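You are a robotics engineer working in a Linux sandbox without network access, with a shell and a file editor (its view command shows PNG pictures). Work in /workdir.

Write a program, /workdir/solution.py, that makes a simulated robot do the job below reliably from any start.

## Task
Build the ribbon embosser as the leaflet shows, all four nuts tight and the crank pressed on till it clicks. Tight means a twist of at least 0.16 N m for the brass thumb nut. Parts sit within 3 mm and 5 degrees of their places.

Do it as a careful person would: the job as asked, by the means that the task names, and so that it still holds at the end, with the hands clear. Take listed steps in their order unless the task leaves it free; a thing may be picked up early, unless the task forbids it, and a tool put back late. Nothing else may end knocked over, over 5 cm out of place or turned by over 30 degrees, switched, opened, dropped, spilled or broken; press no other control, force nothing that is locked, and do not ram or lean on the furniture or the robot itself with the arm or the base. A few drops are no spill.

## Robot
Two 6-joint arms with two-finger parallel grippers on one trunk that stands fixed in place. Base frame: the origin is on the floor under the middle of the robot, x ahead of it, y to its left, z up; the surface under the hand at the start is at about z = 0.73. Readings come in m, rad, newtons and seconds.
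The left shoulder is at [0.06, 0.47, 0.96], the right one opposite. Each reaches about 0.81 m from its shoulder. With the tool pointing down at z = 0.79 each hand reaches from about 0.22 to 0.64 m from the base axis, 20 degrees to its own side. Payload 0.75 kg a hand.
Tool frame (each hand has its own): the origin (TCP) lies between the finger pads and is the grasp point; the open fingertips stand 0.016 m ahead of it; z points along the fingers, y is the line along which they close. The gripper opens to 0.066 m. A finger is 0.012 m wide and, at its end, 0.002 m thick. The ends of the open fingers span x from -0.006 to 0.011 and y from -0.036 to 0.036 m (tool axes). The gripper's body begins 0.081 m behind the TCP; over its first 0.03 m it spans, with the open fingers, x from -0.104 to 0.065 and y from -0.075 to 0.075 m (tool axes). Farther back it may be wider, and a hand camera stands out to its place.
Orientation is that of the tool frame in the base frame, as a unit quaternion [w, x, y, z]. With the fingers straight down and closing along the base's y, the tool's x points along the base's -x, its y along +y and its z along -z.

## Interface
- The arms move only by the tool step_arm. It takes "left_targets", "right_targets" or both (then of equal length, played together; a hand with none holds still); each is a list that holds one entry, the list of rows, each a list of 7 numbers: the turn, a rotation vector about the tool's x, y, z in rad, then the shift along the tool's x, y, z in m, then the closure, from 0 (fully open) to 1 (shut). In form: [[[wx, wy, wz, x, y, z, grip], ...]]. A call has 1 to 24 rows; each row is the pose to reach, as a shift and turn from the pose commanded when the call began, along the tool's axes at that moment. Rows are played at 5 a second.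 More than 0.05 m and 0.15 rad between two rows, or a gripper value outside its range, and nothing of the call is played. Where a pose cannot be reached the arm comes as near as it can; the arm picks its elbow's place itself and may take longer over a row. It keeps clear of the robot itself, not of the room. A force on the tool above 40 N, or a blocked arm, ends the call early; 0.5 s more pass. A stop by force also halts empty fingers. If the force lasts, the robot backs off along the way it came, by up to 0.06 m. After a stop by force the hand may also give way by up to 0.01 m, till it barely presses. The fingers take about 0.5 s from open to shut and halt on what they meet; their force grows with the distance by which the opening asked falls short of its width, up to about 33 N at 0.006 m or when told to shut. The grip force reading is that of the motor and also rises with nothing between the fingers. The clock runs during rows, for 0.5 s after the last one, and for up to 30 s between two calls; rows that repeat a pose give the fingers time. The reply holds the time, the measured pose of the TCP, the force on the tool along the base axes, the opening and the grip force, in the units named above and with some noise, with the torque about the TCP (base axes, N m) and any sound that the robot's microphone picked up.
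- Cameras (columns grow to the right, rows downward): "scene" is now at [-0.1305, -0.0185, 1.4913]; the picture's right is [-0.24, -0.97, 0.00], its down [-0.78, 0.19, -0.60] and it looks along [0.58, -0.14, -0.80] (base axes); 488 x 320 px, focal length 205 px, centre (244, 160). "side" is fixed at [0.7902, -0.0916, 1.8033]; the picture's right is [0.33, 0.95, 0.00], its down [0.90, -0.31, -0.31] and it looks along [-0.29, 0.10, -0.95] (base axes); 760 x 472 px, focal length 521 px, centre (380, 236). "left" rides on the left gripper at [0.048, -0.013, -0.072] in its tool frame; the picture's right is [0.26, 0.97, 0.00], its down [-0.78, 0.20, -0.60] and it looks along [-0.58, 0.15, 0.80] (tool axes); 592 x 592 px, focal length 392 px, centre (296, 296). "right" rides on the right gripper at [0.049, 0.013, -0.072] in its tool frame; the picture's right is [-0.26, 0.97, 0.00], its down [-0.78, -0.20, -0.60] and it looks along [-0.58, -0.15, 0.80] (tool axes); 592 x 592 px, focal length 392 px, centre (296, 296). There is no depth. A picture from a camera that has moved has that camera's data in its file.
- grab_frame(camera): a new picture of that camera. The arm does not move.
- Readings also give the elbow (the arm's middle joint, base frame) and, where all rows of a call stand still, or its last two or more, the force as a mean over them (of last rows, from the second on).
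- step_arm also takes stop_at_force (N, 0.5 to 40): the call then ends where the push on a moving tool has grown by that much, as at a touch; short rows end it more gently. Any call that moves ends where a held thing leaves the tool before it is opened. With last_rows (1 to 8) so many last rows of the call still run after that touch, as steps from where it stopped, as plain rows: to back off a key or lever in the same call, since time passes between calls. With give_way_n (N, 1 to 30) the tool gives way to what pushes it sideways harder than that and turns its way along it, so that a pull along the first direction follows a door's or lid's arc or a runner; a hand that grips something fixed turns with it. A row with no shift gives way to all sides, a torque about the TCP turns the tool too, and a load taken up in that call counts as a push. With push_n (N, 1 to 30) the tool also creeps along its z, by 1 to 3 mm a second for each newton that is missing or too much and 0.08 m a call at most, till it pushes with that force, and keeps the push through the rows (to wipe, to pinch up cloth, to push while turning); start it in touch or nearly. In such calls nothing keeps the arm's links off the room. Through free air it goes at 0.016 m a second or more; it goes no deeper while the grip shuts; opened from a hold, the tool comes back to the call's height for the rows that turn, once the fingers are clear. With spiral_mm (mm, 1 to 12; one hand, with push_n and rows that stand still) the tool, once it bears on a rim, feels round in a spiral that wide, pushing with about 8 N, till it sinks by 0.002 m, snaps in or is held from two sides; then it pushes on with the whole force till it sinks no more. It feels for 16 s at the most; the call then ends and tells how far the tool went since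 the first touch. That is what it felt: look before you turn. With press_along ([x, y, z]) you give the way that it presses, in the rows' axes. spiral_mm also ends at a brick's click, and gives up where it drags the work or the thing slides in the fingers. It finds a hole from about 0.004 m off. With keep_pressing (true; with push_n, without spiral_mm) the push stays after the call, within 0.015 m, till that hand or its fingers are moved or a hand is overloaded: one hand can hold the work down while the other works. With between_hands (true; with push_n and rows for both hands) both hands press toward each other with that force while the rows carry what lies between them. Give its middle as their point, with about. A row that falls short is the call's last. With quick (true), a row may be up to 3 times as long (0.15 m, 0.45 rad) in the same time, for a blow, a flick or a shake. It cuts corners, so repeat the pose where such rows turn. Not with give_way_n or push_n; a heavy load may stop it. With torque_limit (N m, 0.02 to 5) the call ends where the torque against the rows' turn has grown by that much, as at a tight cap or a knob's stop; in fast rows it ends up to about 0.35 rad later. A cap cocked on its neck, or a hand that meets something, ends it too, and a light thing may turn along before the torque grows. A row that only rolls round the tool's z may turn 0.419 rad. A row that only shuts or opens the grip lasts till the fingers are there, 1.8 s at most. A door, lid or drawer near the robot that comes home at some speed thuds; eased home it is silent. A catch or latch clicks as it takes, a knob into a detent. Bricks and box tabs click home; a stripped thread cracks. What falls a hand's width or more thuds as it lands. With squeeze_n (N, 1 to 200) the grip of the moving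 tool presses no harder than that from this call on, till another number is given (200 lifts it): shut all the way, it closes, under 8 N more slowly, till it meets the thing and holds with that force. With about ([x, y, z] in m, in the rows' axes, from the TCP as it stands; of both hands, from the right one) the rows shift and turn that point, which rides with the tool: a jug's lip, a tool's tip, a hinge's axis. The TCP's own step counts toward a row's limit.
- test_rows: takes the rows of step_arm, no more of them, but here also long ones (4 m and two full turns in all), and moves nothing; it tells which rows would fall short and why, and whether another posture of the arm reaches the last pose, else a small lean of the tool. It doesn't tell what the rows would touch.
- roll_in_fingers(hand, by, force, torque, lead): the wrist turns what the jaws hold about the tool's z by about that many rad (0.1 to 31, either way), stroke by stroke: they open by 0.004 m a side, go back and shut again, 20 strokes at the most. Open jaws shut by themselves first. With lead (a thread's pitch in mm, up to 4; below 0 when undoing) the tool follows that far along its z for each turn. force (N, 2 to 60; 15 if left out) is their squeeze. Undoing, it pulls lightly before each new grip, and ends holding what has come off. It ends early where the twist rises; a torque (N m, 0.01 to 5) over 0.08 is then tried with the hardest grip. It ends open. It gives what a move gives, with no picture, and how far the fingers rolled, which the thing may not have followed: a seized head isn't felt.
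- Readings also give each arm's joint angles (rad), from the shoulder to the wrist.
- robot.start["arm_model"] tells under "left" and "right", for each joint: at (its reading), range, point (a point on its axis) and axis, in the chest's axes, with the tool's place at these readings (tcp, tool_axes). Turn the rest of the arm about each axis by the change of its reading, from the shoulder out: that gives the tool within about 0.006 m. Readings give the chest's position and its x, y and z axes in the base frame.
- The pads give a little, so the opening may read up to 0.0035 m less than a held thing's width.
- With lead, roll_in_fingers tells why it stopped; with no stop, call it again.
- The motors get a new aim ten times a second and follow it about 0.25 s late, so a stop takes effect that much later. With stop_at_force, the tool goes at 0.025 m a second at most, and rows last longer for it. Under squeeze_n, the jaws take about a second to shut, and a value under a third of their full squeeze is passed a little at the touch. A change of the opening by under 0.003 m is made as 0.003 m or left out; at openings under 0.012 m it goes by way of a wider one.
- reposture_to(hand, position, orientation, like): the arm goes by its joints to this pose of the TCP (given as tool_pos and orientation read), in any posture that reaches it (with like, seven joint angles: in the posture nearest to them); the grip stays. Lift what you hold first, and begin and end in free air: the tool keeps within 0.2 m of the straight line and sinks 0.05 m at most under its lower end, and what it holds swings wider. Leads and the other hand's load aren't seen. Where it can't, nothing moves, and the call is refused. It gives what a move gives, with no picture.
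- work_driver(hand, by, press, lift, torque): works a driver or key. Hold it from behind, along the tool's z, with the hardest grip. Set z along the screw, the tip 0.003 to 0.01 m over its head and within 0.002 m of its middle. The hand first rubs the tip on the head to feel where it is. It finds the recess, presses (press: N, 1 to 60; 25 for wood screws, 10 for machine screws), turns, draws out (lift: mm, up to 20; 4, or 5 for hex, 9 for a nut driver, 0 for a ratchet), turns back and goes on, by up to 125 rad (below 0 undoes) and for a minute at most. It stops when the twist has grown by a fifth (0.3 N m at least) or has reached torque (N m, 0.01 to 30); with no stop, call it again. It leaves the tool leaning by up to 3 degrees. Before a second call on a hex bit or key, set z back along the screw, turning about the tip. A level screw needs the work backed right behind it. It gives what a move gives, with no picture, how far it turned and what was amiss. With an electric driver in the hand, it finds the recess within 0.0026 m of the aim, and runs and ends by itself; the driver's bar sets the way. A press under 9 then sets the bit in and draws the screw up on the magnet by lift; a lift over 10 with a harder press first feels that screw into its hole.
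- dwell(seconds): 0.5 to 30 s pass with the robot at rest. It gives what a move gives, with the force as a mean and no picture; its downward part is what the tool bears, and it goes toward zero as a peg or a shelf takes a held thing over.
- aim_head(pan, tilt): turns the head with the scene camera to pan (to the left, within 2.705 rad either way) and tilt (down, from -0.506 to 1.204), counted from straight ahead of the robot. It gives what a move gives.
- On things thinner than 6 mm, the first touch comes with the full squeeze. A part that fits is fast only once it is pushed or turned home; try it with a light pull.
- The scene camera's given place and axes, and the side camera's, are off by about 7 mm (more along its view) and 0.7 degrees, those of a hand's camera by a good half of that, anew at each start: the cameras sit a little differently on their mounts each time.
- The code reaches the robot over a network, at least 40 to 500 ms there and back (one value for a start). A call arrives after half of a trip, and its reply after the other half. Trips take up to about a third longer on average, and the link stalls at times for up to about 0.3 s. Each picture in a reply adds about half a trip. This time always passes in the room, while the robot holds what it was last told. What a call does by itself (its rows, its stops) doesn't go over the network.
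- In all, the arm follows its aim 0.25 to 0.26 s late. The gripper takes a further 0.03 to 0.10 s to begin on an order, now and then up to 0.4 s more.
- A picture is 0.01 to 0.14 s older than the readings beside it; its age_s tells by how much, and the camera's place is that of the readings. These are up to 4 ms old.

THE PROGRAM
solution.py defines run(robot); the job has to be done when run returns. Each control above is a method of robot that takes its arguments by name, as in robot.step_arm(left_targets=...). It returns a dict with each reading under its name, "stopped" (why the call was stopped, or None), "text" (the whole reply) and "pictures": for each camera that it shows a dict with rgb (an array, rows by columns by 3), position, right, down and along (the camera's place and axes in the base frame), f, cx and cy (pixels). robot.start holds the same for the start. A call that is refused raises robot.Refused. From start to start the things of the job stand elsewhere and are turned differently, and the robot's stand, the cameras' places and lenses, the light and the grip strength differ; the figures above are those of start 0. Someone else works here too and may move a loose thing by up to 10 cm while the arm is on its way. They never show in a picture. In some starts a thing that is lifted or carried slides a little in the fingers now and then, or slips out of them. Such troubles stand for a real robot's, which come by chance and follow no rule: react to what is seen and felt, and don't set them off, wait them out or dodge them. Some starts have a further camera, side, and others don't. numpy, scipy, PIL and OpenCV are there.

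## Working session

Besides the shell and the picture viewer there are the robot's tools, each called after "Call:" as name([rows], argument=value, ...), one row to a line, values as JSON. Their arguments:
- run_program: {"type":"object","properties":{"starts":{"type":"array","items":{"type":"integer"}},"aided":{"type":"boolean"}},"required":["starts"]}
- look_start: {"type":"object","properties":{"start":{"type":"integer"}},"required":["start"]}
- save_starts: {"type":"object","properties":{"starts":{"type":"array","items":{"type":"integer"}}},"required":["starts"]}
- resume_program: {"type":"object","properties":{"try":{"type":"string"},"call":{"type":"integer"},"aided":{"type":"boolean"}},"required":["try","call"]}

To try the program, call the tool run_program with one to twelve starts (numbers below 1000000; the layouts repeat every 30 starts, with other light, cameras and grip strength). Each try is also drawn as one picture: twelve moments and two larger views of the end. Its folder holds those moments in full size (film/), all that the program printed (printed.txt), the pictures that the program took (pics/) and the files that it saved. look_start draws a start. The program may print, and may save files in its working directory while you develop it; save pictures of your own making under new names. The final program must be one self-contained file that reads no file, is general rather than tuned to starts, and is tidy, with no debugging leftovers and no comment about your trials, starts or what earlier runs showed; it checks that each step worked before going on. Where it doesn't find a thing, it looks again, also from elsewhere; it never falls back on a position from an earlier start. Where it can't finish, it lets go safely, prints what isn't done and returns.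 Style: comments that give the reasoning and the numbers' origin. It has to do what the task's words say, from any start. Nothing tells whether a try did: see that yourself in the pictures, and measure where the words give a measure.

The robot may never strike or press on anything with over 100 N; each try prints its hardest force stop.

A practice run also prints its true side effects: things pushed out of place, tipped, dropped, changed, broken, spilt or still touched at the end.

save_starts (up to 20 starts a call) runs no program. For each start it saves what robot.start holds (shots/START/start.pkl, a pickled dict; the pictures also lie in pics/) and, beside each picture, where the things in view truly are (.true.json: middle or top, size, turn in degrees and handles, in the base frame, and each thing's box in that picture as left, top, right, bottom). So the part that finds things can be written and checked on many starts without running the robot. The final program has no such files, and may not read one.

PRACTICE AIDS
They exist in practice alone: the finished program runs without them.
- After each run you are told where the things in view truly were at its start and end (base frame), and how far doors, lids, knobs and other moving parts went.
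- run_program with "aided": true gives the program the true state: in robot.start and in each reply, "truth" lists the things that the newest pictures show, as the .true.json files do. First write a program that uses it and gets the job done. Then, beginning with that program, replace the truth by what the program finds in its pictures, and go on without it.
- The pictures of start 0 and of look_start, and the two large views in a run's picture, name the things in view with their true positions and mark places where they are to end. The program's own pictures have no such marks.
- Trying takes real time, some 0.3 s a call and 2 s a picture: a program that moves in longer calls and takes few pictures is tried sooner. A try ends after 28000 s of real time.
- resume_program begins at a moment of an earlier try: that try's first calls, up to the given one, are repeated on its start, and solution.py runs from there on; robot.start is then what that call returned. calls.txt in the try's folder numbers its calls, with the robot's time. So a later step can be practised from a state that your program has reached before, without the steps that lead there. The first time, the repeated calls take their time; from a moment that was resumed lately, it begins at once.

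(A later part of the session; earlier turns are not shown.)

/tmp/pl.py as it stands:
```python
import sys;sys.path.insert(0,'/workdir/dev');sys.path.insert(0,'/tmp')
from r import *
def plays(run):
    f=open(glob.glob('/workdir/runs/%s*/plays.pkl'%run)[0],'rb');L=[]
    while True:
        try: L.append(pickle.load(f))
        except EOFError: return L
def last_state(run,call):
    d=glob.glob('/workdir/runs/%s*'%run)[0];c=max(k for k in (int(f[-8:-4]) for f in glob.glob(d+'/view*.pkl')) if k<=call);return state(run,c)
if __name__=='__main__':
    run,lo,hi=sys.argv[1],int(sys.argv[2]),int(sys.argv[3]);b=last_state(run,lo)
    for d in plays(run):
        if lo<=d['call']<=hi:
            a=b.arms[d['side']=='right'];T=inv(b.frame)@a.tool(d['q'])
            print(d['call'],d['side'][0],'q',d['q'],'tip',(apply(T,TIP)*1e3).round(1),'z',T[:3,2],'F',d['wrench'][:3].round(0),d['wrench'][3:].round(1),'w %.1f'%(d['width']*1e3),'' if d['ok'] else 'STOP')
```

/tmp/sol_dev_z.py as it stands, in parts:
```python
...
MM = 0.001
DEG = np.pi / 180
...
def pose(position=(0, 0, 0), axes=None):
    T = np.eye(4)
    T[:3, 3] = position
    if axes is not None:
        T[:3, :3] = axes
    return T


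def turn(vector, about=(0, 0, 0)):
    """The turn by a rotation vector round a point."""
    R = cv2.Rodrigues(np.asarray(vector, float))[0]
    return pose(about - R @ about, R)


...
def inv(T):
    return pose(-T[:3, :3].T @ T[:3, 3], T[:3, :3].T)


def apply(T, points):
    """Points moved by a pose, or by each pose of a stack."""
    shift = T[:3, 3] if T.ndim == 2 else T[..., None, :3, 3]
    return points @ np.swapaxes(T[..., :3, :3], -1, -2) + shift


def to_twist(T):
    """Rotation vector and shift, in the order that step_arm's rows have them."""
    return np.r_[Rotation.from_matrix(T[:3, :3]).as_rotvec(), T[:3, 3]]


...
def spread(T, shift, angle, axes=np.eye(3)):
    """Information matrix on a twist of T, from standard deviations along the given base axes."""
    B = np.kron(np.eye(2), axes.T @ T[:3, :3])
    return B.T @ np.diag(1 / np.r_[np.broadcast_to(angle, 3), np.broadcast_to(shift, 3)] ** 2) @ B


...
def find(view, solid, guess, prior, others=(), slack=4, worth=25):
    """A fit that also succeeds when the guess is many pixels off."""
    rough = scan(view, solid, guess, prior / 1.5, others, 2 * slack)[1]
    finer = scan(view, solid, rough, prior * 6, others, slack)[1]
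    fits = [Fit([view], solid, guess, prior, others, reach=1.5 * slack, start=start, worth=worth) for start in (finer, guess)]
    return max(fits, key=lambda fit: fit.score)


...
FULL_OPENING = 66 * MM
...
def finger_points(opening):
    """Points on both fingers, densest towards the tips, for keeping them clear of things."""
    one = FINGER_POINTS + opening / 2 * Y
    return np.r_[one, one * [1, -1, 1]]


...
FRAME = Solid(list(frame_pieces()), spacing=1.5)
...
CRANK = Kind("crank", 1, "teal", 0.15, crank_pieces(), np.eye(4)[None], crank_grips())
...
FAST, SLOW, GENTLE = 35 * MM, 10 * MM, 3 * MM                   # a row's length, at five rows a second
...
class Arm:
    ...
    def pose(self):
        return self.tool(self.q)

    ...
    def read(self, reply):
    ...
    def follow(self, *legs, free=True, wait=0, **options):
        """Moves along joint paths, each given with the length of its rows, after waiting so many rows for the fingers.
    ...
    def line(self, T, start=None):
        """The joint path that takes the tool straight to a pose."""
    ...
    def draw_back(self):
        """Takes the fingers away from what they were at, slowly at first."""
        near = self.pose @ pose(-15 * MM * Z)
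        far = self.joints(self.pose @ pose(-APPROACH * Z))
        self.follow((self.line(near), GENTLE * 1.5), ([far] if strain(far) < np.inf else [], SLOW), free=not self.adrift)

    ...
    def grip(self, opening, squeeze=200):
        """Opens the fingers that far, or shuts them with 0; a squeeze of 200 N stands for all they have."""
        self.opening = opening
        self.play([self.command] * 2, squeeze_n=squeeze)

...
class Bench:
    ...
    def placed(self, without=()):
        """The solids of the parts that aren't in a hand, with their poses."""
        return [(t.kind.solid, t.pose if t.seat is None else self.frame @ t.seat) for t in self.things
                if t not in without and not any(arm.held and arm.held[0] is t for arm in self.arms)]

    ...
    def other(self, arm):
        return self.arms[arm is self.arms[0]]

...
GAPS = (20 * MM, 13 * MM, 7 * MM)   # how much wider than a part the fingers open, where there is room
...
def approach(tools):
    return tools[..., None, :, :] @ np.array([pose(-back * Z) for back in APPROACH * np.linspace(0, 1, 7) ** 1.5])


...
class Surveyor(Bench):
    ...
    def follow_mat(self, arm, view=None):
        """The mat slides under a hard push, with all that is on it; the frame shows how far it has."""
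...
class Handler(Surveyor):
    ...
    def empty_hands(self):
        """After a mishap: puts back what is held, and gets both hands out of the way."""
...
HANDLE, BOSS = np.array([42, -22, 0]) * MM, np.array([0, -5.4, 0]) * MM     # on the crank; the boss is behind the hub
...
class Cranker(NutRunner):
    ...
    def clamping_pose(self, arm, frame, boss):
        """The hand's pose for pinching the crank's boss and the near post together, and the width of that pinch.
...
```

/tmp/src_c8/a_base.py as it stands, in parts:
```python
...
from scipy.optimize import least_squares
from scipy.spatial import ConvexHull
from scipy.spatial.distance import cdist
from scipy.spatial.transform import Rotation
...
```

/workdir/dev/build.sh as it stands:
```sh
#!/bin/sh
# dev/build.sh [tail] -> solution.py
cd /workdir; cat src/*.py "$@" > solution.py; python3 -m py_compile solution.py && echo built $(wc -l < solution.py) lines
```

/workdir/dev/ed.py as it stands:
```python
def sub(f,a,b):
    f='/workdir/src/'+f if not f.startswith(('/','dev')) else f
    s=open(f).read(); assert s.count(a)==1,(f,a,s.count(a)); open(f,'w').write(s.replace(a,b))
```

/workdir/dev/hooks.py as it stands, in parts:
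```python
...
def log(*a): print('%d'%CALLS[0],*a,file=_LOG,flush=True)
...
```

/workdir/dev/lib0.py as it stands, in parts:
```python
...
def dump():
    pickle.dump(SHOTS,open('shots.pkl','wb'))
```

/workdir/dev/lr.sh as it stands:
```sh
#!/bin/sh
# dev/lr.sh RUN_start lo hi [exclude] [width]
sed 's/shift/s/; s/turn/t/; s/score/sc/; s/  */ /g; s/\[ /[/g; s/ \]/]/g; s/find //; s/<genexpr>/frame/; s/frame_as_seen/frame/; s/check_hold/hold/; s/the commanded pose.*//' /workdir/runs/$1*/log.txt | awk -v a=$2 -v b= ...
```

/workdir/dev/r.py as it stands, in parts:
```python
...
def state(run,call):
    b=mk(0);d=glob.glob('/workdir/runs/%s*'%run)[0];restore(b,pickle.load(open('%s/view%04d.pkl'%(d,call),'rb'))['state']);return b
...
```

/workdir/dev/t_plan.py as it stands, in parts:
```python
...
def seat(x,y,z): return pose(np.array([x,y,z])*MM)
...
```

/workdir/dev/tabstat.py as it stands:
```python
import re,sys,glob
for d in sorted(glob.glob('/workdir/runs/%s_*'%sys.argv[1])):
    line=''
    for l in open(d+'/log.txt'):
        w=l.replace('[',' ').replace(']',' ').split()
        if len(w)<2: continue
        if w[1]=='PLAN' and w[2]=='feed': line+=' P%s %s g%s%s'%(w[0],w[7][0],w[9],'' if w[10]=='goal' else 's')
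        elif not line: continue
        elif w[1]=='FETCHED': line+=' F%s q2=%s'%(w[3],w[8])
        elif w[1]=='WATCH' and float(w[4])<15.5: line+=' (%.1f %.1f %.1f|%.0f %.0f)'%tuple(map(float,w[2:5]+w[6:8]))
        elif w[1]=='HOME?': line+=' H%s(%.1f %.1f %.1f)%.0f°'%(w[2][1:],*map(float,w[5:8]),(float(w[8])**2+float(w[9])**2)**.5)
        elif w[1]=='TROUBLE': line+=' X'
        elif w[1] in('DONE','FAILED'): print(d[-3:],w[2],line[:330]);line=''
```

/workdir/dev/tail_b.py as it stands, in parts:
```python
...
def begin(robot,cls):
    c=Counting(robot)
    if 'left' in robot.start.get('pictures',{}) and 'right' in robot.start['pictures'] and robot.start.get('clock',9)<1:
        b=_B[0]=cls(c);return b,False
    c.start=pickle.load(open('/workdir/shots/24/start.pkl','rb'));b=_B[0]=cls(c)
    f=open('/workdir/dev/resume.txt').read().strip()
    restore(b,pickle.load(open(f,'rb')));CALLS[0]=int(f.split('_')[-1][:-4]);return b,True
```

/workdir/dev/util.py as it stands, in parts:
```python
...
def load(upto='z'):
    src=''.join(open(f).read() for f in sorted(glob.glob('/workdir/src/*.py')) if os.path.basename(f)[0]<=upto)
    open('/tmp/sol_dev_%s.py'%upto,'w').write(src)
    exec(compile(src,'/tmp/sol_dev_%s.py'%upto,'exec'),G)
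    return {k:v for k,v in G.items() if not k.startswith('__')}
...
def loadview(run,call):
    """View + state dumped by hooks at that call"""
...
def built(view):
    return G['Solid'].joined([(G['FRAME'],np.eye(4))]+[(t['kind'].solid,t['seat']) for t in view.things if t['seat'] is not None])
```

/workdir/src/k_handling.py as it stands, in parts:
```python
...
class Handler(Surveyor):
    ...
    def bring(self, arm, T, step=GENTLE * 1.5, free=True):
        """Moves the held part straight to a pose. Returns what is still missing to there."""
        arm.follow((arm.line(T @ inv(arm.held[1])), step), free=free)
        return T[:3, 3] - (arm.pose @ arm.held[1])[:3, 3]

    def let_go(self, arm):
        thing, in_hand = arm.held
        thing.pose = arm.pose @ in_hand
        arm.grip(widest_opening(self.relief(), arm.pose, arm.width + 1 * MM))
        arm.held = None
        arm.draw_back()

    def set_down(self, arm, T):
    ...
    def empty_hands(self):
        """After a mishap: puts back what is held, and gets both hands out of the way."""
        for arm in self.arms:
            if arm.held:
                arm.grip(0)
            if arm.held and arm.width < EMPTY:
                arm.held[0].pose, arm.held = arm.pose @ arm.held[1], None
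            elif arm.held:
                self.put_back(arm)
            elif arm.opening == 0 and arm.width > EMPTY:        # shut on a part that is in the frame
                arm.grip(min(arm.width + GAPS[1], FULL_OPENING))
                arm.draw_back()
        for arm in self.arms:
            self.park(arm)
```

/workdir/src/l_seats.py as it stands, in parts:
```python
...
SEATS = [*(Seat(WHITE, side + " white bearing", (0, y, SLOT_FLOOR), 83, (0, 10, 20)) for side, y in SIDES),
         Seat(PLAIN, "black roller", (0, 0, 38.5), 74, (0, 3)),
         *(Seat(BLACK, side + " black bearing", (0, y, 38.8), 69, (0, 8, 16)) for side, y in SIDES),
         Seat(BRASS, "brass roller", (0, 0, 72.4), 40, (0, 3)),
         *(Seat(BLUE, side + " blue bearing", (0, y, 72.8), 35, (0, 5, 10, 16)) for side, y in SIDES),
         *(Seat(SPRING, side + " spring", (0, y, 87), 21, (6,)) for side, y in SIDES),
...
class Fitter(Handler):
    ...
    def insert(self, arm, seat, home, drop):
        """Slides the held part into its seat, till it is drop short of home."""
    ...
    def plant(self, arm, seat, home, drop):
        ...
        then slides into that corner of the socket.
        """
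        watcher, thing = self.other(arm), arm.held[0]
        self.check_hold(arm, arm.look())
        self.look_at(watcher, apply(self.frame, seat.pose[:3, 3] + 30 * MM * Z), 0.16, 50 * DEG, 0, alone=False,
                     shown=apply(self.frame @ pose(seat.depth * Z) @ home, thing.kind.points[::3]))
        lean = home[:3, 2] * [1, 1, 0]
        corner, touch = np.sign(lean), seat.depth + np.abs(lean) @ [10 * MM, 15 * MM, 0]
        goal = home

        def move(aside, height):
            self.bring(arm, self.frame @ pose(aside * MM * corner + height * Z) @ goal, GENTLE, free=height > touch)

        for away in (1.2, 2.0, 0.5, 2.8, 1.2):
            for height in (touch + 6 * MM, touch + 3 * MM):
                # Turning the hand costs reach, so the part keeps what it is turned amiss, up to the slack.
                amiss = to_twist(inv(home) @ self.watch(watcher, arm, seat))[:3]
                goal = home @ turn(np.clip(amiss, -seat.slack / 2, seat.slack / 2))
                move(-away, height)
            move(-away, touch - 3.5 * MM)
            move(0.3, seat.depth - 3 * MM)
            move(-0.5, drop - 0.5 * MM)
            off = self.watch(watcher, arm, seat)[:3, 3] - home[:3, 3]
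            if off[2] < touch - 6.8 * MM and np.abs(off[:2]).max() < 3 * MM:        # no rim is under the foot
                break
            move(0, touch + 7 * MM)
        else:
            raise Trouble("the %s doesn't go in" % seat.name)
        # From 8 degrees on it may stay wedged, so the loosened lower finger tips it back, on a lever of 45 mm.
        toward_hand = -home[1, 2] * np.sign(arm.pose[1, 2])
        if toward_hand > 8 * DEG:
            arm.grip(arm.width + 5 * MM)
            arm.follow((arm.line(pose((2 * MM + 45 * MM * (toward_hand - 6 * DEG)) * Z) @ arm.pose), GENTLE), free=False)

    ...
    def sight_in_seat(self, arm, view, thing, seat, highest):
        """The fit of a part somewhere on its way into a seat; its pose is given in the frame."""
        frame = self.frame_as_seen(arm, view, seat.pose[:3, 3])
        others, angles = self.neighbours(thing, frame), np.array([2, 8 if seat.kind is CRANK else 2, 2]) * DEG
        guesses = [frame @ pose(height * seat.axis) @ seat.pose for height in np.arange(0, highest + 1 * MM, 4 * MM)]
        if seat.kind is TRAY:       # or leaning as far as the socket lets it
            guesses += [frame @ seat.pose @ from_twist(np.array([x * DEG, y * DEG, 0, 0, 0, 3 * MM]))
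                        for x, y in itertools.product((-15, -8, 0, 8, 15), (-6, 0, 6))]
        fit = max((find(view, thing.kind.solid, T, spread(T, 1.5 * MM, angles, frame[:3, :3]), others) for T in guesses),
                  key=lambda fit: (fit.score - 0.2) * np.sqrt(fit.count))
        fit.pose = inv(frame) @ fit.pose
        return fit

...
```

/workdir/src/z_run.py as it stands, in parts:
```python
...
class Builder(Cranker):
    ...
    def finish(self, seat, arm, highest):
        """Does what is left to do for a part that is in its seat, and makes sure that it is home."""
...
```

```bash
cd /workdir; dev/lr.sh 031_start320 834 900 "zzz" 150 | head -90; python3 dev/tabstat.py 031 | cut -c1-260
```

```text
834 DONE near right nut t 2089
834 SAVED job 834
834 PLAN feed table [52.92 -382.01 19.5] right grip 384 goal 1
836 refit sc 0.80 n 377 s [-0.73 0.37 0.1] t [-0.05 -0.03 -0.33]
838 refit sc 0.68 n 478 s [0.1 -0.02 0.24] t [-0.05 0.03 -0.06]
841 grip width 11.2 force 29.6 miss [-1.06 -1.06 -0.21] lean 51
843 hold sc 0.62 n 421 s [0.1 0.4 -0.33] t [0.22 0.64 0.02]
843 hold sc 0.63 n 421 s [0.02 0.46 -0.11] t [0.13 0.98 0.02]
846 FETCHED goal 1 drop 4.500000000000001 q [0.39 1.16 0.82 1.05 1.17 -0.12]
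847 hold sc 0.68 n 253 s [0.24 0.06 0.12] t [0.03 0.15 0.01]
847 hold sc 0.68 n 253 s [0.44 0.14 0.03] t [0.08 0.43 0.25]
851 frame sc 0.41 n 711 s [-3.05 -3.46 0.06] t [0.02 -0.02 -0.01]
851 hold sc 0.77 n 299 s [2.81 1.55 -0.19] t [-0.15 0.01 -0.32]
851 hold sc 0.82 n 296 s [3.23 1.42 -0.58] t [-0.21 -0.11 -0.13]
851 WATCH [5.11 2.81 29.25] lean [5.69 -6.34] yaw -0.2
853 frame sc 0.42 n 680 s [-3.11 -3.33 0.04] t [0.02 -0.02 -0.01]
853 hold sc 0.82 n 280 s [0.78 -0.21 0.54] t [0.02 -0. 0.38]
853 hold sc 0.82 n 281 s [0.86 -0.15 0.58] t [0.05 -0.05 0.52]
853 WATCH [-0.72 0.16 18.57] lean [6. -6.22] yaw 0.1
855 bring [44.82 2.59 24.86] miss [0.09 -1.39 -1.66] [-14.3 -6.3 5.5]
856 bring [45.99 1.35 23.12] miss [0.42 -1.65 -2.02] [-15. -5.8 4.1]
857 bring [46.95 0.02 20.89] miss [-1.35 0.47 -4.29] [-11.5 -5.5 6.8]
858 frame sc 0.43 n 679 s [-3.06 -3.34 0.01] t [0.02 -0.02 -0.]
858 hold sc 0.70 n 266 s [-0.11 -0.66 -0.36] t [3.07 0.29 -0.01]
858 hold sc 0.81 n 264 s [-0.33 0.09 -0.14] t [4.14 0.7 0.46]
858 WATCH [-0.15 2.41 10.87] lean [6.56 -10.55] yaw 0.2
860 frame sc 0.42 n 684 s [-3.06 -3.53 0.04] t [0.01 -0.02 -0.01]
860 hold sc 0.82 n 279 s [0.28 0.12 0.28] t [0.29 -0.15 -0.1]
860 hold sc 0.82 n 278 s [0.25 0.26 0.39] t [0.45 -0.17 -0.01]
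860 WATCH [-1.04 1.19 19.46] lean [6.1 -6.52] yaw 0.1
862 frame sc 0.41 n 694 s [-3.13 -3.48 0.05] t [0.02 -0.02 -0.01]
862 hold sc 0.83 n 281 s [-0.03 0.17 0.09] t [0.08 -0.04 0.03]
862 hold sc 0.83 n 281 s [-0.08 0.22 0.16] t [0.13 -0.05 0.04]
862 WATCH [-1.42 1.31 20.35] lean [5.89 -6.63] yaw 0.2
864 bring [43.35 2.89 26.] miss [0.76 -0.89 -2.79] [-12.9 -6.1 4.6]
865 bring [45.29 2.34 24.51] miss [1.14 -2.63 -3.4] [-13.2 -6.6 5.2]
866 bring [46.66 1.66 22.56] miss [-1.04 -1.18 -5.96] [-0.9 -1.2 6.6]
867 frame sc 0.42 n 682 s [-3.03 -3.36 0.] t [0.02 -0.02 -0.01]
867 hold sc 0.78 n 265 s [-0.21 -0.3 -0.25] t [1.77 0.44 0.19]
867 hold sc 0.81 n 264 s [-0.42 0.18 -0.07] t [2.41 0.85 0.47]
867 WATCH [-0.01 2.35 10.9] lean [6.54 -8.91] yaw 0.1
869 frame sc 0.41 n 702 s [-3.08 -3.3 0.02] t [0.02 -0.02 -0.01]
869 hold sc 0.82 n 283 s [0.18 0.26 0.11] t [0.48 -0.08 -0.06]
869 hold sc 0.83 n 285 s [0.15 0.44 0.21] t [0.71 -0.09 0.08]
869 WATCH [0.13 0.89 19.85] lean [6.11 -7.18] yaw -0.0
871 frame sc 0.40 n 710 s [-3.11 -3.04 0.1] t [0.02 -0.02 -0.]
871 hold sc 0.82 n 289 s [-0.28 -0.08 -0.04] t [0.14 0.01 0.13]
871 hold sc 0.82 n 286 s [-0.28 -0.03 -0.04] t [0.21 0.03 0.16]
871 WATCH [-0.74 1.45 21.89] lean [6.02 -7.06] yaw 0.2
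873 bring [47.02 1.18 24.23] miss [-1.41 -0.7 -1.02] [-5.3 -1.4 3.1]
874 bring [47.49 1.16 24.24] miss [-1.07 -1.47 -3.14] [1.6 1.1 4.5]
875 bring [47.53 1.2 23.89] miss [-1.91 -0.72 -7.3] [2.1 0. 7.1]
876 frame sc 0.43 n 688 s [-2.96 -3.27 -0.04] t [0.02 -0.02 -0.02]
876 hold sc 0.82 n 264 s [0.29 0.49 -0.2] t [0.24 0.12 0.08]
876 hold sc 0.82 n 265 s [0.36 0.59 -0.23] t [0.4 0.13 0.25]
876 WATCH [1.6 1.81 11.27] lean [5.99 -7.93] yaw -0.3
878 frame sc 0.41 n 700 s [-3.03 -3.28 0.03] t [0.02 -0.02 -0.01]
878 hold sc 0.83 n 287 s [-0.17 -0.2 0.37] t [0.25 -0.05 0.1]
878 hold sc 0.84 n 288 s [-0.28 -0.05 0.53] t [0.4 -0. 0.15]
878 WATCH [0.01 -0.86 22.14] lean [6.24 -7.28] yaw 0.0
880 frame sc 0.41 n 675 s [-3.3 -3.24 0.06] t [0.02 -0.02 -0.01]
880 hold sc 0.80 n 278 s [0.18 0.15 0.18] t [0.12 -0.05 -0.04]
880 hold sc 0.80 n 279 s [0.18 0.22 0.24] t [0.2 -0.06 0.02]
880 WATCH [-2.73 3.97 21.57] lean [6.14 -7.15] yaw 0.2
882 bring [44. 3.7 25.95] miss [-0.69 -0.91 -2.74] [-13.8 -7.4 7.9]
883 bring [45.75 2.78 24.87] miss [0.68 -3.08 -3.77] [-16.6 -6.6 6.2]
884 bring [48.34 2.1 22.98] miss [-2.72 -1.62 -6.38] [0.2 -1.2 7.2]
885 frame sc 0.42 n 711 s [-3.18 -3.21 -0.02] t [0.02 -0.02 -0.01]
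885 hold sc 0.80 n 261 s [0.1 -0.11 -0.25] t [1.23 0.64 0.44]
885 hold sc 0.83 n 264 s [0.1 0.16 -0.27] t [1.64 0.89 0.71]
885 WATCH [1.7 2.61 11.03] lean [6.32 -8.71] yaw 0.5
887 frame sc 0.39 n 737 s [-3.22 -3.03 0.08] t [0.02 -0.02 -0.01]
887 hold sc 0.85 n 287 s [-0.3 -0.09 0.02] t [0.26 -0.14 0.35]
887 hold sc 0.85 n 288 s [-0.33 0.05 0.12] t [0.43 -0.12 0.46]
887 WATCH [1.09 0.93 22.26] lean [5.71 -7.51] yaw 1.0
889 frame sc 0.40 n 707 s [-3.23 -3.19 0.08] t [0.02 -0.01 -0.01]
889 hold sc 0.83 n 283 s [0.09 0.49 -0.08] t [-0.06 0.08 -0.02]
889 hold sc 0.83 n 283 s [0.07 0.55 -0.03] t [0. 0.1 0.01]
889 WATCH [-0.96 0.77 20.5] lean [5.66 -6.75] yaw 0.4
891 bring [44.38 1.41 25.91] miss [0.53 -0.21 -2.7] [-6.9 -3.8 4.2]
892 bring [46.71 2.38 24.59] miss [-0.28 -2.69 -3.49] [-16.2 -6.8 5.5]
893 bring [47.64 1.37 22.36] miss [-2.02 -0.89 -5.76] [-10.3 -4.5 6.7]
894 frame sc 0.44 n 705 s [-2.92 -3.01 0.] t [0.02 -0.02 -0.01]
894 hold sc 0.79 n 264 s [0.11 -0.38 -0.49] t [1.91 0.15 0.18]
894 hold sc 0.81 n 266 s [0.05 -0.07 -0.57] t [2.45 0.45 0.4]
894 WATCH [1.45 2.07 10.51] lean [5.36 -9.09] yaw 0.6
895 TROUBLE the far feed table doesn't go in
896 bring [46.63 0.64 39.67] miss [-0.88 -0.17 -1.57] [12. 5.7 -8.8]
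897 grip width 10.5 force 30.0 miss [0.6 -1.56 1.29] lean 47
300 far  P1131 r g378 F5 q2=1.18 (0.6 0.7 5.7|6 -17) H.80(0.2 0.2 -0.3)0°
300 near  P1158 r g473s P1175 r g353 F1 q2=0.84 (1.0 0.7 4.6|-6 -8) H.86(-0.0 0.1 -0.5)0°
302 far  P885 r g384 F1 q2=1.14 (1.1 -0.5 5.6|5 -6) H.74(0.6 -0.4 -0.8)0°
302 near  P910 r g489s P929 l g356 F0 q2=0.77 (0.6 -0.4 4.3|-7 6) H.87(-0.1 -0.0 -0.3)0°
305 far  P953 r g411 F2 q2=1.04 (-0.4 -1.5 5.2|6 12) H.64(2.7 4.3 3.5)13° H.81(3.5 5.0 3.5)14° H.71(4.1 4.7 3.4)13° H.83(2.7 5.2 3.7)13° H.66(0.6 0.6 -1.4)0°
305 near  P995 r g353 F3 q2=0.66 (1.0 0.5 7.6|-8 -14) H.78(-0.9 -4.2 3.4)10° H.74(-1.0 -4.2 3.9)10° H.67(-0.9 -4.6 3.7)11° H.68(-1.5 -4.2 3.5)10° H.78(-0.7 -0.6 -0.2)1°
306 far  P864 r g384 F1 q2=1.01 (1.9 0.3 9.9|7 -7) (2.2 3.2 11.0|7 -8) (0.6 -0.6 5.2|7 -7) H.84(0.2 -0.3 -0.1)0°
306 near  P908 r g490s P926 r g353 F1 q2=0.67 (0.9 0.4 4.9|-7 -9) H.81(-0.2 0.3 -0.7)1°
313 far  P897 r g405 F5 q2=1.15 X P953 r g405 F5 q2=1.17 (-0.1 -0.1 7.5|5 -16) H.82(-1.0 1.7 1.4)2°
313 near  P982 r g342 F1 q2=0.74 (0.7 0.3 7.1|-5 -10) H.88(0.0 0.0 -0.0)0°
317 far  P957 r g404 X P974 r g404 F1 q2=1.19 (0.6 0.0 4.7|6 -7) H.82(0.3 0.5 -0.8)0°
317 near  P999 r g363s P1016 l g356 F0 q2=0.84 (1.2 0.1 7.1|-7 7) H.91(-0.2 -0.2 -0.6)1°
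320 far  P834 r g384 F1 q2=1.16 (-0.1 2.4 10.9|7 -11) (-0.0 2.4 10.9|7 -9) (1.6 1.8 11.3|6 -8) (1.7 2.6 11.0|6 -9) (1.4 2.1 10.5|5 -9) X P909 r g384 F1 q2=1.15 (0.2 -0.6 8.6|8 -11) (-0.1 2.4 10.9|8 -11) (1.5 -0.5 9.4|6 -7) (-0.5 3.2 10.9|7 -13) (0.3 -0.7 1.9|5
320 near  P974 r g353 X P1000 r g325 X P1020 r g484s P1036 r g353 X H.00(0.0 -0.0 -0.0)0° H.30(-7.8 -2.0 1.6)2° H.32(-0.5 -5.8 2.1)5° H.27(3.5 -5.7 4.9)3° P1065 l g368 F1 q2=0.82 (1.3 -4.3 12.6|-7 -0) (3.5 -4.0 14.6|-7 -4) (2.2 -4.6 14.5|-7 -4) (2.9 -3.8 14.4|
326 far  P854 r g384 F1 q2=1.01 X P881 r g387 F2 q2=1.08 (1.6 -3.6 4.6|7 11) (0.9 -2.8 2.9|7 11) H.72(6.6 -0.8 4.2)12° H.81(4.4 3.2 3.4)11° H.78(4.2 3.7 3.3)12° H.79(6.5 -0.9 4.7)12° H.67(0.1 -0.5 -1.5)0°
326 near  P932 r g340 F0 q2=0.66 (1.8 -1.2 5.6|-5 5) H.85(0.3 -0.5 -0.0)0°
```

```bash
cd /workdir; dev/lr.sh 031_start320 955 975 "zzz" 170 | head -40; cat dev/pl.py
```

```text
955 bring [45.06 3.8 25.09] miss [-1.75 -1.02 -1.89] [-13. -5.5 4.5]
956 bring [45.14 3.61 24.62] miss [1.3 -3.9 -3.52] [-15.2 -7. 5.6]
957 bring [46.81 0.29 20.53] miss [-1.21 0.2 -3.93] [2.1 0.4 7.]
958 frame sc 0.44 n 679 s [-2.65 -2.89 -0.01] t [0.02 -0.02 -0.01]
958 hold sc 0.63 n 277 s [0.01 -1.01 -0.72] t [3.58 -0.05 0.38]
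958 hold sc 0.81 n 276 s [0.05 0.26 -0.72] t [5.35 0.46 1.5]
958 WATCH [-0.47 3.16 10.88] lean [6.98 -12.62] yaw -1.4
960 frame sc 0.40 n 689 s [-2.71 -2.96 0.02] t [0.02 -0.02 -0.01]
960 hold sc 0.82 n 292 s [0.14 0.54 0.13] t [-0.04 -0.76 -0.64]
960 hold sc 0.83 n 293 s [0.13 0.48 0.19] t [-0.14 -1.03 -0.76]
960 WATCH [1.49 1.86 24.3] lean [5.25 -7.08] yaw 0.2
962 frame sc 0.42 n 681 s [-2.8 -2.99 0.05] t [0.02 -0.02 -0.01]
962 hold sc 0.83 n 288 s [0.02 0.23 0.06] t [-0.05 -0.22 -0.13]
962 hold sc 0.84 n 288 s [0.01 0.24 0.1] t [-0.06 -0.31 -0.15]
962 WATCH [-0.06 1.3 22.29] lean [5.15 -7.23] yaw 0.7
964 bring [46.43 -0.65 23.19] miss [-1.55 1.84 0.01] [-12.3 -7.4 5.5]
965 bring [46.18 -0.93 19.21] miss [0.21 0.63 1.89] [-12.3 -7.1 4.3]
966 bring [46.2 -1.05 14.54] miss [-0.62 1.54 2.05] [-5.6 -4.3 3.7]
967 frame sc 0.44 n 664 s [-2.82 -2.99 -0.03] t [0.02 -0.02 -0.]
967 hold sc 0.79 n 238 s [-0.08 0.26 -0.06] t [-0.02 0. -0.42]
967 hold sc 0.80 n 236 s [-0.17 0.24 -0.04] t [-0.06 0.05 -0.55]
967 WATCH [0.3 -0.72 1.87] lean [4.94 -6.83] yaw 0.9
969 TROUBLE the right arm: stopped in row 5 (right hand): the force on the tool passed its limit at 40 N (the readings are from after the stop); 
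972 TROUBLE the right arm: stopped in row 3 (right hand): the force on the tool passed its limit at 40 N (the readings are from after the stop); 
973 TROUBLE the right arm: stopped in row 3 (right hand): the force on the tool passed its limit at 40 N (the readings are from after the stop); 
973 TROUBLE the far feed table can't be fitted
973 FAILED far feed table
974 TROUBLE the right arm: stopped in row 3 (right hand): the force on the tool passed its limit at 40 N (the readings are from after the stop); 
974 SAVED job 974
974 PLAN feed table [63.34 -382.58 20.02] right grip 353 goal 1
import sys;sys.path.insert(0,'/workdir/dev');
from r import *
def plays(run):
    f=open(glob.glob('/workdir/runs/%s*/plays.pkl'%run)[0],'rb');L=[]
    while True:
        try: L.append(pickle.load(f))
        except EOFError: return L
def last_state(run,call):
    d=glob.glob('/workdir/runs/%s*'%run)[0];c=max(k for k in (int(f[-8:-4]) for f in glob.glob(d+'/view*.pkl')) if k<=call);return state(run,c)
if __name__=='__main__':
    run,lo,hi=sys.argv[1],int(sys.argv[2]),int(sys.argv[3]);b=last_state(run,lo)
    for d in plays(run):
        if lo<=d['call']<=hi:
            a=b.arms[d['side']=='right'];T=inv(b.frame)@a.tool(d['q'])
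            print(d['call'],d['side'][0],'q',d['q'],'tip',(apply(T,TIP)*1e3).round(1),'z',T[:3,2],'F',d['wrench'][:3].round(0),d['wrench'][3:].round(1),'w %.1f'%(d['width']*1e3),'' if d['ok'] else 'STOP')
```

```bash
cd /workdir; cat > /tmp/t1.py <<'EOF'
import sys;sys.path.insert(0,'/workdir/dev')
from pl import *
from util import *
from scipy.spatial import cKDTree
def show(run,c,fix=True):
    d=glob.glob('/workdir/runs/%s*'%run)[0];v=loadview(d,c);b=state(run,c);w=b.arms[v.d['side']=='right'];a=b.other(w)
    if fix: b.follow_mat(w,v)
    th=a.held[0];th.pose=a.pose@a.held[1];a.held=None
    print(run,c)
    for name,solids in (('frame',[(FRAME,b.frame)]+b.built()),('table',[(th.kind.solid,th.pose)])):
      tree=cKDTree(np.concatenate([apply(T,s.points) for s,T in solids]))
      for op in (a.width+.008,):
        P=finger_points(op)
        for aside in (-6,-3,0,3,6):
            path=approach(a.pose@pose(aside*MM*X));D=tree.query(apply(path,P))[0]
            print(' ',name,aside,(D.min(1)*1e3).round(1),P[D[1].argmin()]*1e3)
show('031_start320',967)
EOF
export OMP_NUM_THREADS=1; python3 /tmp/t1.py; python3 dev/pl.py 031_start320 966 975; grep -n "WATCH" runs/031_start30[026]*/log.txt | tail -20
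```

```text
031_start320 967
  frame -6 [10.6  9.1  8.5  9.8 12.6 17.4 20.9] [ 25.    23.85 -47.08]
  frame -3 [ 7.6  6.4  5.5  7.1  9.9 14.5 18.1] [ 25.    23.85 -47.08]
  frame 0 [ 4.6  4.2  2.6  4.4  7.4 11.7 15.2] [ 25.    23.85 -47.08]
  frame 3 [ 1.6  1.8  0.8  1.9  5.3  8.9 12.3] [ 22.71  23.72 -55.06]
  frame 6 [0.9 0.8 1.  0.6 3.5 6.2 9.5] [ 23.47  16.   -53.85]
  table -6 [ 3.2  2.8  5.5 12.7 22.4 34.  46.9] [-1.21  9.   16.1 ]
  table -3 [ 3.4  3.   5.3 12.5 22.2 33.7 46.6] [-1.21  9.   16.1 ]
  table 0 [ 3.5  3.2  5.1 12.3 21.9 33.4 46.4] [-1.21  9.   16.1 ]
  table 3 [ 3.5  3.4  4.9 12.1 21.7 33.2 46.1] [ 8.39  9.15 14.64]
  table 6 [ 3.4  3.4  4.7 11.9 21.4 32.9 45.8] [ 8.98  9.44 11.71]
966 r q [0.46 1.02 0.95 0.76 1.   0.08] tip [ 57.2 -38.6  49.2] z [ 0.03  0.67 -0.74] F [-6. -4.  4.] [-0.1  0.2  0.2] w 10.0 
968 r q [0.46 1.02 0.95 0.76 1.   0.08] tip [ 55.3 -36.5  48.2] z [ 0.02  0.67 -0.74] F [-14.  -7.   4.] [ 0.1 -0.2 -0.2] w 18.0 
969 r q [0.46 1.01 0.97 0.76 1.   0.1 ] tip [ 53.2 -38.8  47.9] z [ 0.02  0.67 -0.74] F [-4. -1.  0.] [-0.2  0.4  0.2] w 18.2 STOP
971 l q [-0.03 -0.35  2.04 -0.03  1.47 -0.03] tip [-202.9  510.3  273.3] z [-0.01 -0.01 -1.  ] F [ 8. -2.  1.] [ 0.  -0.1  0. ] w 66.0 
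972 r q [0.46 1.01 0.99 0.76 1.   0.11] tip [ 51.2 -40.5  47.7] z [ 0.02  0.67 -0.75] F [-11.  -5.   2.] [-0.   0.3  0.2] w 17.7 STOP
973 r q [0.45 0.99 1.02 0.77 0.99 0.11] tip [ 48.7 -44.5  48.1] z [ 0.02  0.67 -0.75] F [-11.  -5.   2.] [-0.1  0.1  0.2] w 18.0 STOP
974 r q [0.44 0.97 1.05 0.78 1.   0.12] tip [ 46.4 -50.5  52.2] z [ 0.01  0.67 -0.75] F [-11.  -4.   1.] [ 0.1 -0.1 -0.2] w 18.0 STOP
975 r q [0.37 0.79 1.17 0.76 1.07 0.08] tip [ 47.6 -93.8 115.4] z [ 0.03  0.67 -0.74] F [16.  6. -5.] [ 0.1 -0.1 -0.2] w 32.0 
runs/031_start300/log.txt:669:1193  WATCH [ 1.09  1.35 20.21] lean [-6.38 -6.64] yaw 0.3
runs/031_start300/log.txt:676:1198  WATCH [0.98 0.66 4.62] lean [-6.35 -7.9 ] yaw 0.2
runs/031_start302/log.txt:572:900  WATCH [-1.77  2.78 26.08] lean [ 5.52 -6.13] yaw 1.9
runs/031_start302/log.txt:576:902  WATCH [-0.38  0.53 20.58] lean [ 5.34 -6.07] yaw 1.8
runs/031_start302/log.txt:583:907  WATCH [ 1.05 -0.49  5.57] lean [ 5.43 -6.15] yaw 1.7
runs/031_start302/log.txt:609:945  WATCH [-3.75  3.72 20.19] lean [-5.84  5.11] yaw 0.2
runs/031_start302/log.txt:613:947  WATCH [ 3.53 -3.18 23.45] lean [-6.35  5.02] yaw 0.1
runs/031_start302/log.txt:620:952  WATCH [ 0.63 -0.39  4.27] lean [-6.71  5.6 ] yaw 0.3
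runs/031_start306/log.txt:590:880  WATCH [-4.53  2.05 22.26] lean [ 6.35 -6.07] yaw -0.6
runs/031_start306/log.txt:594:882  WATCH [ 0.08  1.21 20.94] lean [ 6.2  -5.86] yaw -0.5
runs/031_start306/log.txt:601:887  WATCH [1.85 0.3  9.94] lean [ 6.6  -6.72] yaw -0.1
runs/031_start306/log.txt:605:889  WATCH [-0.29  0.01 16.88] lean [ 6.63 -6.1 ] yaw -0.4
runs/031_start306/log.txt:609:891  WATCH [-2.07  0.23 18.18] lean [ 6.85 -6.25] yaw -0.4
runs/031_start306/log.txt:616:896  WATCH [ 2.23  3.21 10.98] lean [ 6.65 -8.2 ] yaw -0.3
runs/031_start306/log.txt:620:898  WATCH [-3.4  -0.26 20.31] lean [ 7.57 -6.7 ] yaw -0.5
runs/031_start306/log.txt:624:900  WATCH [-0.22  1.3  23.42] lean [ 6.88 -7.  ] yaw -0.9
runs/031_start306/log.txt:631:905  WATCH [ 0.56 -0.59  5.18] lean [ 7.16 -7.41] yaw -0.4
runs/031_start306/log.txt:657:941  WATCH [-1.43  0.35 22.76] lean [-6.64 -6.66] yaw -0.3
runs/031_start306/log.txt:661:943  WATCH [ 2.07  3.26 21.66] lean [-6.94 -6.9 ] yaw -0.3
runs/031_start306/log.txt:668:948  WATCH [0.86 0.36 4.88] lean [-7.   -8.83] yaw -0.4
```

```bash
cd /workdir; cat > /tmp/e4.py <<'EOF'
import sys;sys.path.insert(0,'/workdir/dev')
from ed import sub
sub('a_base.py','from scipy.spatial import ConvexHull\n','from scipy.spatial import ConvexHull, cKDTree\n')
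sub('k_handling.py','''    def let_go(self, arm):
''','''    def sidestep(self, arm):
        """How far the open hand had best move along its x before it draws back, lest a finger hook under a nut."""
        obstacles = cKDTree(np.concatenate([apply(T, solid.points) for solid, T in [(FRAME, self.frame)] + self.placed()]))
        steps, points = np.array([0, -3, 3, -6, 6]) * MM, finger_points(arm.width)
        paths = approach(arm.pose @ np.array([pose(step * X) for step in steps]))[:, :4]
        room = np.minimum(obstacles.query(apply(paths, points), distance_upper_bound=6 * MM)[0], 6 * MM)
        lack = np.maximum(np.where(points[:, 2] < 0, 6 * MM, 2.5 * MM) - room, 0)
        return steps[np.argmin(lack.max(-1).mean(1) + 0.15 * np.abs(steps))]

    def withdraw(self, arm):
        step = self.sidestep(arm)
        if step:
            arm.follow((arm.line(arm.pose @ pose(step * X)), GENTLE), free=False)
        arm.draw_back()

    def let_go(self, arm):
''')
sub('k_handling.py','''        arm.held = None
        arm.draw_back()
''','''        arm.held = None
        self.withdraw(arm)
''')
sub('k_handling.py','''                arm.grip(min(arm.width + GAPS[1], FULL_OPENING))
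                arm.draw_back()
''','''                arm.grip(min(arm.width + GAPS[1], FULL_OPENING))
                self.withdraw(arm)
            elif arm.adrift and self.sidestep(arm):             # caught on something
                self.withdraw(arm)
''')
sub('l_seats.py','''        goal = home

        def move(aside, height):
            self.bring(arm, self.frame @ pose(aside * MM * corner + height * Z) @ goal, GENTLE, free=height > touch)
''','''        goal, bias = home, np.zeros(3)

        def move(aside, height):
            self.bring(arm, self.frame @ pose(bias + aside * MM * corner + height * Z) @ goal, GENTLE, free=height > touch)
''')
sub('l_seats.py','''        for away in (1.2, 2.0, 0.5, 2.8, 1.2):''','''        for away in (1.2, 1.2, 0.5, 2.0, 0.5, 1.2):''')
sub('l_seats.py','''            move(0, touch + 7 * MM)
''','''            move(0, touch + 7 * MM)
            bias = np.clip(bias - 0.6 * off * [1, 1, 0], -2.5 * MM, 2.5 * MM)
''')
EOF
python3 /tmp/e4.py
cat > /tmp/t2.py <<'EOF'
import sys;sys.path.insert(0,'/workdir/dev')
from pl import *
from util import *
import collections
# sidestep at every release of run 031
for run in sorted(glob.glob('/workdir/runs/031_start*'))[:6]:
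    r=os.path.basename(run);P=plays(r);out=[]
    for p,n in zip(P,P[1:]):
        if p['held'] and not n['held'] and n['side']==p['side']:
            b=last_state(r,p['call']);a=b.arms[p['side']=='right']
            if not a.held: continue
            a.q=p['q'];a.width=p['width'];th=a.held[0];th.pose=a.pose@a.held[1];a.held=None
            t=time.time();s=b.sidestep(a);out.append('%s%+d'%(th.kind.name.split()[-1][:4],s*1e3))
    print(r,'%.2fs'%(time.time()-t),' '.join(out),flush=True)
EOF
export OMP_NUM_THREADS=1; python3 /tmp/t2.py
```

```text
031_start300 0.01s bear+0 bear+0 bear+0 roll+0 bear+0 bear+0 bear+0 roll+0 bear+0 bear+0 bear+0 spri+0 spri+0 spri+0 bar+0 bar+0 bar+0 nut+0 nut+0 nut+0 nut+0 nut+0 tabl-6 tabl+0 tabl+0 cran+0
031_start302 0.01s bear+0 bear+0 bear+0 roll+0 bear+0 bear+0 bear+0 roll+0 bear+0 bear+0 bear+0 spri+0 spri+0 spri+0 spri+0 spri+0 spri+0 spri+0 bar+0 bar+0 bar+0 nut+0 nut+0 nut+0 nut+0 tabl+0 tabl+0 tabl+0 cran+0
031_start305 0.01s bear+0 bear+0 roll+0 bear+0 bear+0 bear+0 roll+0 bear+0 bear+0 spri+0 spri+0 spri+0 bar+0 bar+0 nut+0 nut+0 nut+0 nut+0 nut+0 nut+0 tabl+0 tabl+0 cran+0
031_start306 0.01s bear+0 bear+0 bear+0 roll+0 bear+0 bear+0 bear+0 roll+0 bear+0 bear+0 spri+0 spri+0 spri+0 spri+0 spri+0 bar+0 bar+0 bar+0 bar+0 nut+0 nut+0 nut+0 nut+0 nut+0 nut+0 tabl+0 tabl+0 tabl+0 cran+0
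031_start313 0.01s bear+0 bear+0 roll+0 bear+0 bear+0 bear+0 bear+0 roll+0 bear+0 bear+0 bear+0 spri+0 spri+0 spri+0 bar+0 bar+0 bar+0 nut+0 nut+0 nut+0 nut+0 tabl+0 tabl+6 tabl+0 cran+0
031_start317 0.01s bear+0 bear+0 roll+0 bear+0 bear+0 bear+0 roll+0 bear+0 bear+0 spri+0 spri+0 spri+0 spri+0 bar+0 bar+0 bar+0 nut+0 nut+0 nut+0 nut+0 nut+0 tabl+0 tabl+0 tabl+0 tabl+0 cran+0 cran+0
```

```bash
cd /workdir; cat > /tmp/e5.py <<'EOF'
import sys;sys.path.insert(0,'/workdir/dev')
from ed import sub
sub('l_seats.py','''        fit = max((find(view, thing.kind.solid, T, spread(T, 1.5''','''        if seat.kind is CRANK:      # or drooping as far as its loose bore lets it
            guesses += [T @ turn(6 * DEG * Z, 13 * MM * Y) for T in guesses]
        fit = max((find(view, thing.kind.solid, T, spread(T, 1.5''')
EOF
python3 /tmp/e5.py; export OMP_NUM_THREADS=1
cat > /tmp/t3.py <<'EOF'
import sys;sys.path.insert(0,'/workdir/dev')
from pl import *
from util import *
for run in sorted(glob.glob('/workdir/runs/031_start*')):
    r=os.path.basename(run);L=open(run+'/log.txt').read().split('\n')
    k=[i for i,l in enumerate(L) if 'PLAN crank' in l]
    if not k: continue
    for l in L[k[0]:]:
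        if 'HOME?' in l:
            c=int(l.split()[0]);v=loadview(run,c);b=state(r,c);a=b.arms[1];seat=SEATS[-1];th=[t for t in b.things if t.kind is CRANK][0]
            fit=b.sight_in_seat(a,v,th,seat,0.012);boss=apply(fit.pose,BOSS)
            print(r,l[:70],'| %.2f'%fit.score,boss*1e3,'width %.1f'%(b.clamping_pose(a,b.frame,boss)[1]*1e3),to_twist(fit.pose@inv(seat.pose))[:3]/DEG)
EOF
python3 /tmp/t3.py; dev/lr.sh 031_start317 1055 1100 "zzz" 150
```

```text
031_start300 1229  HOME? 0.64 n 366 [-0.3  -4.81 -2.73] [ 8.12 -0.79 -0.93] | 0.67 [  -0.45 -112.12   69.73] width 61.6 [ 8.24 -0.75 -0.87]
031_start300 1241  HOME? 0.63 n 289 [-1.24 -0.15  0.04] [-0.91  0.33 -1.48] | 0.63 [  -0.97 -103.53   72.36] width 53.2 [-0.91  0.33 -1.48]
031_start302 993  HOME? 0.67 n 359 [ 2.8  -5.16 -2.07] [ 5.05 -9.34 -1.08] | 0.69 [  -1.59 -111.51   70.4 ] width 60.7 [ 5.63 -9.45 -1.  ]
031_start302 1005  HOME? 0.66 n 288 [-0.21  0.14  0.33] [ 0.45 -0.62 -0.19] | 0.66 [  -0.48 -103.87   72.76] width 53.6 [ 0.45 -0.62 -0.19]
031_start305 1065  HOME? 0.65 n 379 [-0.41 -3.13 -2.24] [ 5.44 -0.67 -0.38] | 0.69 [  -0.6  -109.11   70.12] width 58.6 [ 5.55 -0.71 -0.41]
031_start305 1076  HOME? 0.65 n 290 [-0.49  0.42  0.15] [ 0.86 -1.6   0.3 ] | 0.67 [  -0.97 -103.72   72.23] width 53.4 [ 1.03 -1.62  0.28]
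031_start306 980  HOME? 0.64 n 379 [-1.46 -1.9  -2.52] [ 5.07  0.04 -1.01] | 0.68 [  -1.49 -108.3    70.17] width 57.6 [ 5.69 -0.23 -1.05]
031_start306 990  HOME? 0.64 n 289 [-1.31  0.33  0.44] [ 0.61 -0.9  -0.71] | 0.64 [  -1.68 -103.76   72.88] width 53.2 [ 0.61 -0.9  -0.71]
031_start313 1038  HOME? 0.69 n 381 [-1.81 -1.71 -2.65] [ 5.63  1.18 -0.65] | 0.71 [  -1.34 -108.32   70.07] width 57.7 [ 6.09  0.91 -0.64]
031_start313 1048  HOME? 0.60 n 289 [-1.23  0.15 -0.34] [ 0.54 -1.49 -0.7 ] | 0.61 [  -1.91 -103.96   72.03] width 53.3 [ 0.81 -1.72 -0.82]
031_start317 1072  HOME? 0.42 n 360 [ 0.67 -4.81 -5.43] [ 7.41 -4.02 -2.24] | 0.64 [  -2.11 -114.21   67.67] width 63.2 [11.73 -5.67 -2.58]
031_start317 1089  HOME? 0.13 n 341 [ 14.73 -14.02   2.13] [ -0.51 -22.08   1.4 ] | 0.13 [   4.57 -117.71   72.5 ] width 68.3 [ -0.51 -22.08   1.4 ]
031_start317 1091  HOME? 0.00 n 0 [-0.  0. -0.] [-0.  0.  0.] | 0.00 [  -0.  -103.8   72.4] width 53.7 [-0.  0.  0.]
031_start317 1093  HOME? 0.11 n 404 [-15.84   2.6    2.7 ] [ 2.33 31.64 -1.69] | 0.11 [  -1.64 -102.46   71.23] width 52.0 [ 2.33 31.64 -1.69]
031_start317 1095  HOME? 0.13 n 385 [-8.64 -1.15 -0.04] [0.07 5.85 0.98] | 0.13 [  -5.99 -104.96   72.23] width 53.2 [0.07 5.85 0.98]
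031_start317 1097  HOME? 0.17 n 333 [ 5.72 -1.26  1.58] [ -1.92 -12.48  -0.46] | 0.19 [  -1.31 -100.65   68.16] width 50.3 [11.15 17.96 -2.04]
031_start317 1129  HOME? 0.67 n 369 [-1.86 -4.12 -2.82] [ 6.07  0.8  -0.49] | 0.72 [  -1.6  -111.05   69.93] width 60.3 [ 6.81  0.46 -0.46]
031_start317 1140  HOME? 0.66 n 289 [-1.1   0.31  1.1 ] [ 0.14 -0.27 -0.71] | 0.66 [  -1.17 -103.56   73.51] width 53.1 [ 0.14 -0.27 -0.71]
031_start326 1017  HOME? 0.67 n 371 [-1.68 -5.12 -2.21] [ 5.36  0.02 -0.44] | 0.71 [  -1.74 -111.61   70.5 ] width 60.8 [ 6.04 -0.26 -0.36]
031_start326 1027  HOME? 0.65 n 283 [-1.33  0.16 -0.83] [ 0.33 -0.39 -0.38] | 0.65 [  -1.49 -103.8    71.59] width 53.3 [ 0.33 -0.39 -0.38]
1055 FETCHED goal 5 drop 1.0 q [0.54 0.94 0.89 0.17 0.96 1.98]
1056 hold sc 0.55 n 387 s [0.05 -0.09 -0.15] t [-0.28 0.11 0.31]
1056 hold sc 0.67 n 386 s [0.06 -0.15 -0.36] t [-1.04 0.97 0.13]
1056 frame sc 0.51 n 264 s [0.6 2.01 0.1] t [0.01 0.01 -0.03]
1058 hold sc 0.66 n 387 s [-0. 0.03 -0.01] t [-0.05 0.03 -0.03]
1058 hold sc 0.67 n 386 s [0.01 -0.01 -0.1] t [-0.13 0.28 -0.08]
1058 frame sc 0.44 n 300 s [0.87 -0.2 0.] t [0. -0.01 0.02]
1063 bring [0.8 -113.04 71.73] miss [0.07 0.65 0.67] [-18.3 -9.1 1.3]
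1064 bring [2.04 -102.85 71.39] miss [-1.16 3.27 1.01] [-17.3 -10.5 2.1]
1065 grip width 21.5 force 4.7 miss [3.02 -1.1 0.23] lean 24
1066 st [9.11 -131.51 25.54] w 21.8 tw 0.03 d -5
1072 frame sc 0.44 n 694 s [1.02 -0.58 0.01] t [0. -0.03 -0.03]
1072 HOME? 0.42 n 360 [0.67 -4.81 -5.43] [7.41 -4.02 -2.24]
1072 frame sc 0.44 n 694 s [1.02 -0.58 0.01] t [0. -0.03 -0.03]
1078 grip width 17.9 force 26.4 miss [3.64 23.99 6.54] lean 56
1079 press [0. 0. 0.] tip [-27.23 -61.93 65.23] w 17.9 [2. 0.8 -2.6] [0.04 0.05 0.17]
1080 press [0. 5. 0.] tip [-27.09 -61.39 65.38] w 17.9 [-3.4 -8.9 -1.] [-0.15 -0.45 -0.34]
1081 press [0.1 10. 0.] tip [-26.78 -60.18 65.69] w 17.9 [-3.9 -14.4 -1.3] [-0.21 -0.51 -0.59]
1082 press [0. 0. 0.] tip [-26.82 -61.37 65.3] w 17.9 [-0.3 1.3 1.1] [-0.14 -0.07 -0.26]
1089 frame sc 0.37 n 742 s [1.36 0.91 0.5] t [0.03 0.02 0.]
1089 HOME? 0.13 n 341 [14.73 -14.02 2.13] [-0.51 -22.08 1.4]
1089 TROUBLE the crank isn't seen on its shaft
1091 frame sc 0.00 n 0 s [0. 0. 0.] t [0. 0. 0.]
1091 HOME? 0.00 n 0 [-0. 0. -0.] [-0. 0. 0.]
1093 frame sc 0.46 n 571 s [0.54 -0.49 0.04] t [-0.01 -0.04 0.03]
1093 HOME? 0.11 n 404 [-15.84 2.6 2.7] [2.33 31.64 -1.69]
1095 frame sc 0.49 n 786 s [1.56 1.26 0.91] t [0.03 -0.01 0.01]
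1095 HOME? 0.13 n 385 [-8.64 -1.15 -0.04] [0.07 5.85 0.98]
1097 frame sc 0.46 n 606 s [0.84 -0.19 0.16] t [0. 0.01 0.02]
1097 HOME? 0.17 n 333 [5.72 -1.26 1.58] [-1.92 -12.48 -0.46]
```

```bash
cd /workdir; cat dev/tail_x.py; cat > dev/mkres.py <<'EOF'
import pickle,sys,glob
run,c=sys.argv[1],int(sys.argv[2]);d=glob.glob('/workdir/runs/%s*'%run)[0]
s=pickle.load(open('%s/view%04d.pkl'%(d,c),'rb'))['state'];f='%s/state_view_%d.pkl'%(d,c);pickle.dump(s,open(f,'wb'));open('/workdir/dev/resume.txt','w').write(f)
EOF
python3 dev/mkres.py 031_start317 1072; sed -n 1070,1074p runs/031_start317/calls.txt | cut -c1-200
cat > dev/tail_y.py <<'EOF'
def run(robot):
    global ATTEMPTS
    ATTEMPTS=3
    b,resumed=begin(robot,Builder)
    b.busy_with=[t for t in b.things if t.kind is CRANK][0]
    try: b.finish(SEATS[-1],b.arms[1],0.009);log('DONE')
    except Trouble as e: print(e)
    b.empty_hands()
EOF
dev/build.sh dev/hooks.py dev/tail_b.py dev/tail_y.py
```

```text
def attempt(b,seat):
    try: b.fill(seat);log('DONE',seat.name);return True
    except Trouble as e:
        print('FAILED',e);log('FAILED',seat.name)
        with contextlib.suppress(Trouble,b.robot.Refused): b.empty_hands()
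        b.busy_with=None
    finally: save(b,'job')
def run(robot):
    global ATTEMPTS
    ATTEMPTS=2
    b,resumed=begin(robot,Builder)
    for a in b.arms: a.look()
    b.things=[t for t in b.things if t.seat is not None]
    for t in pickle.load(open('/workdir/runs/024_start24/state_surveyed_383.pkl','rb'))['things']:
        if t['seat'] is None: b.things.append(Thing(globals()[t['kind']],t['pose']));b.things[-1].votes=3
    far=SEATS[16];far.releases=far.releases[-1:]
    attempt(b,SEATS[14])
    for t in b.loose(TRAY): t.setbacks[:]=3;t.setbacks[[378,405]]=0
    attempt(b,far)
    for t in b.loose(TRAY): t.setbacks[:]=0
    attempt(b,SEATS[17]);attempt(b,SEATS[18])
1070 2874.4 s step_arm
1071 2879.6 s step_arm
1072 2880.0 s grab_frame
1073 2887.2 s step_arm
1074 2891.1 s step_arm
built 2482 lines
```

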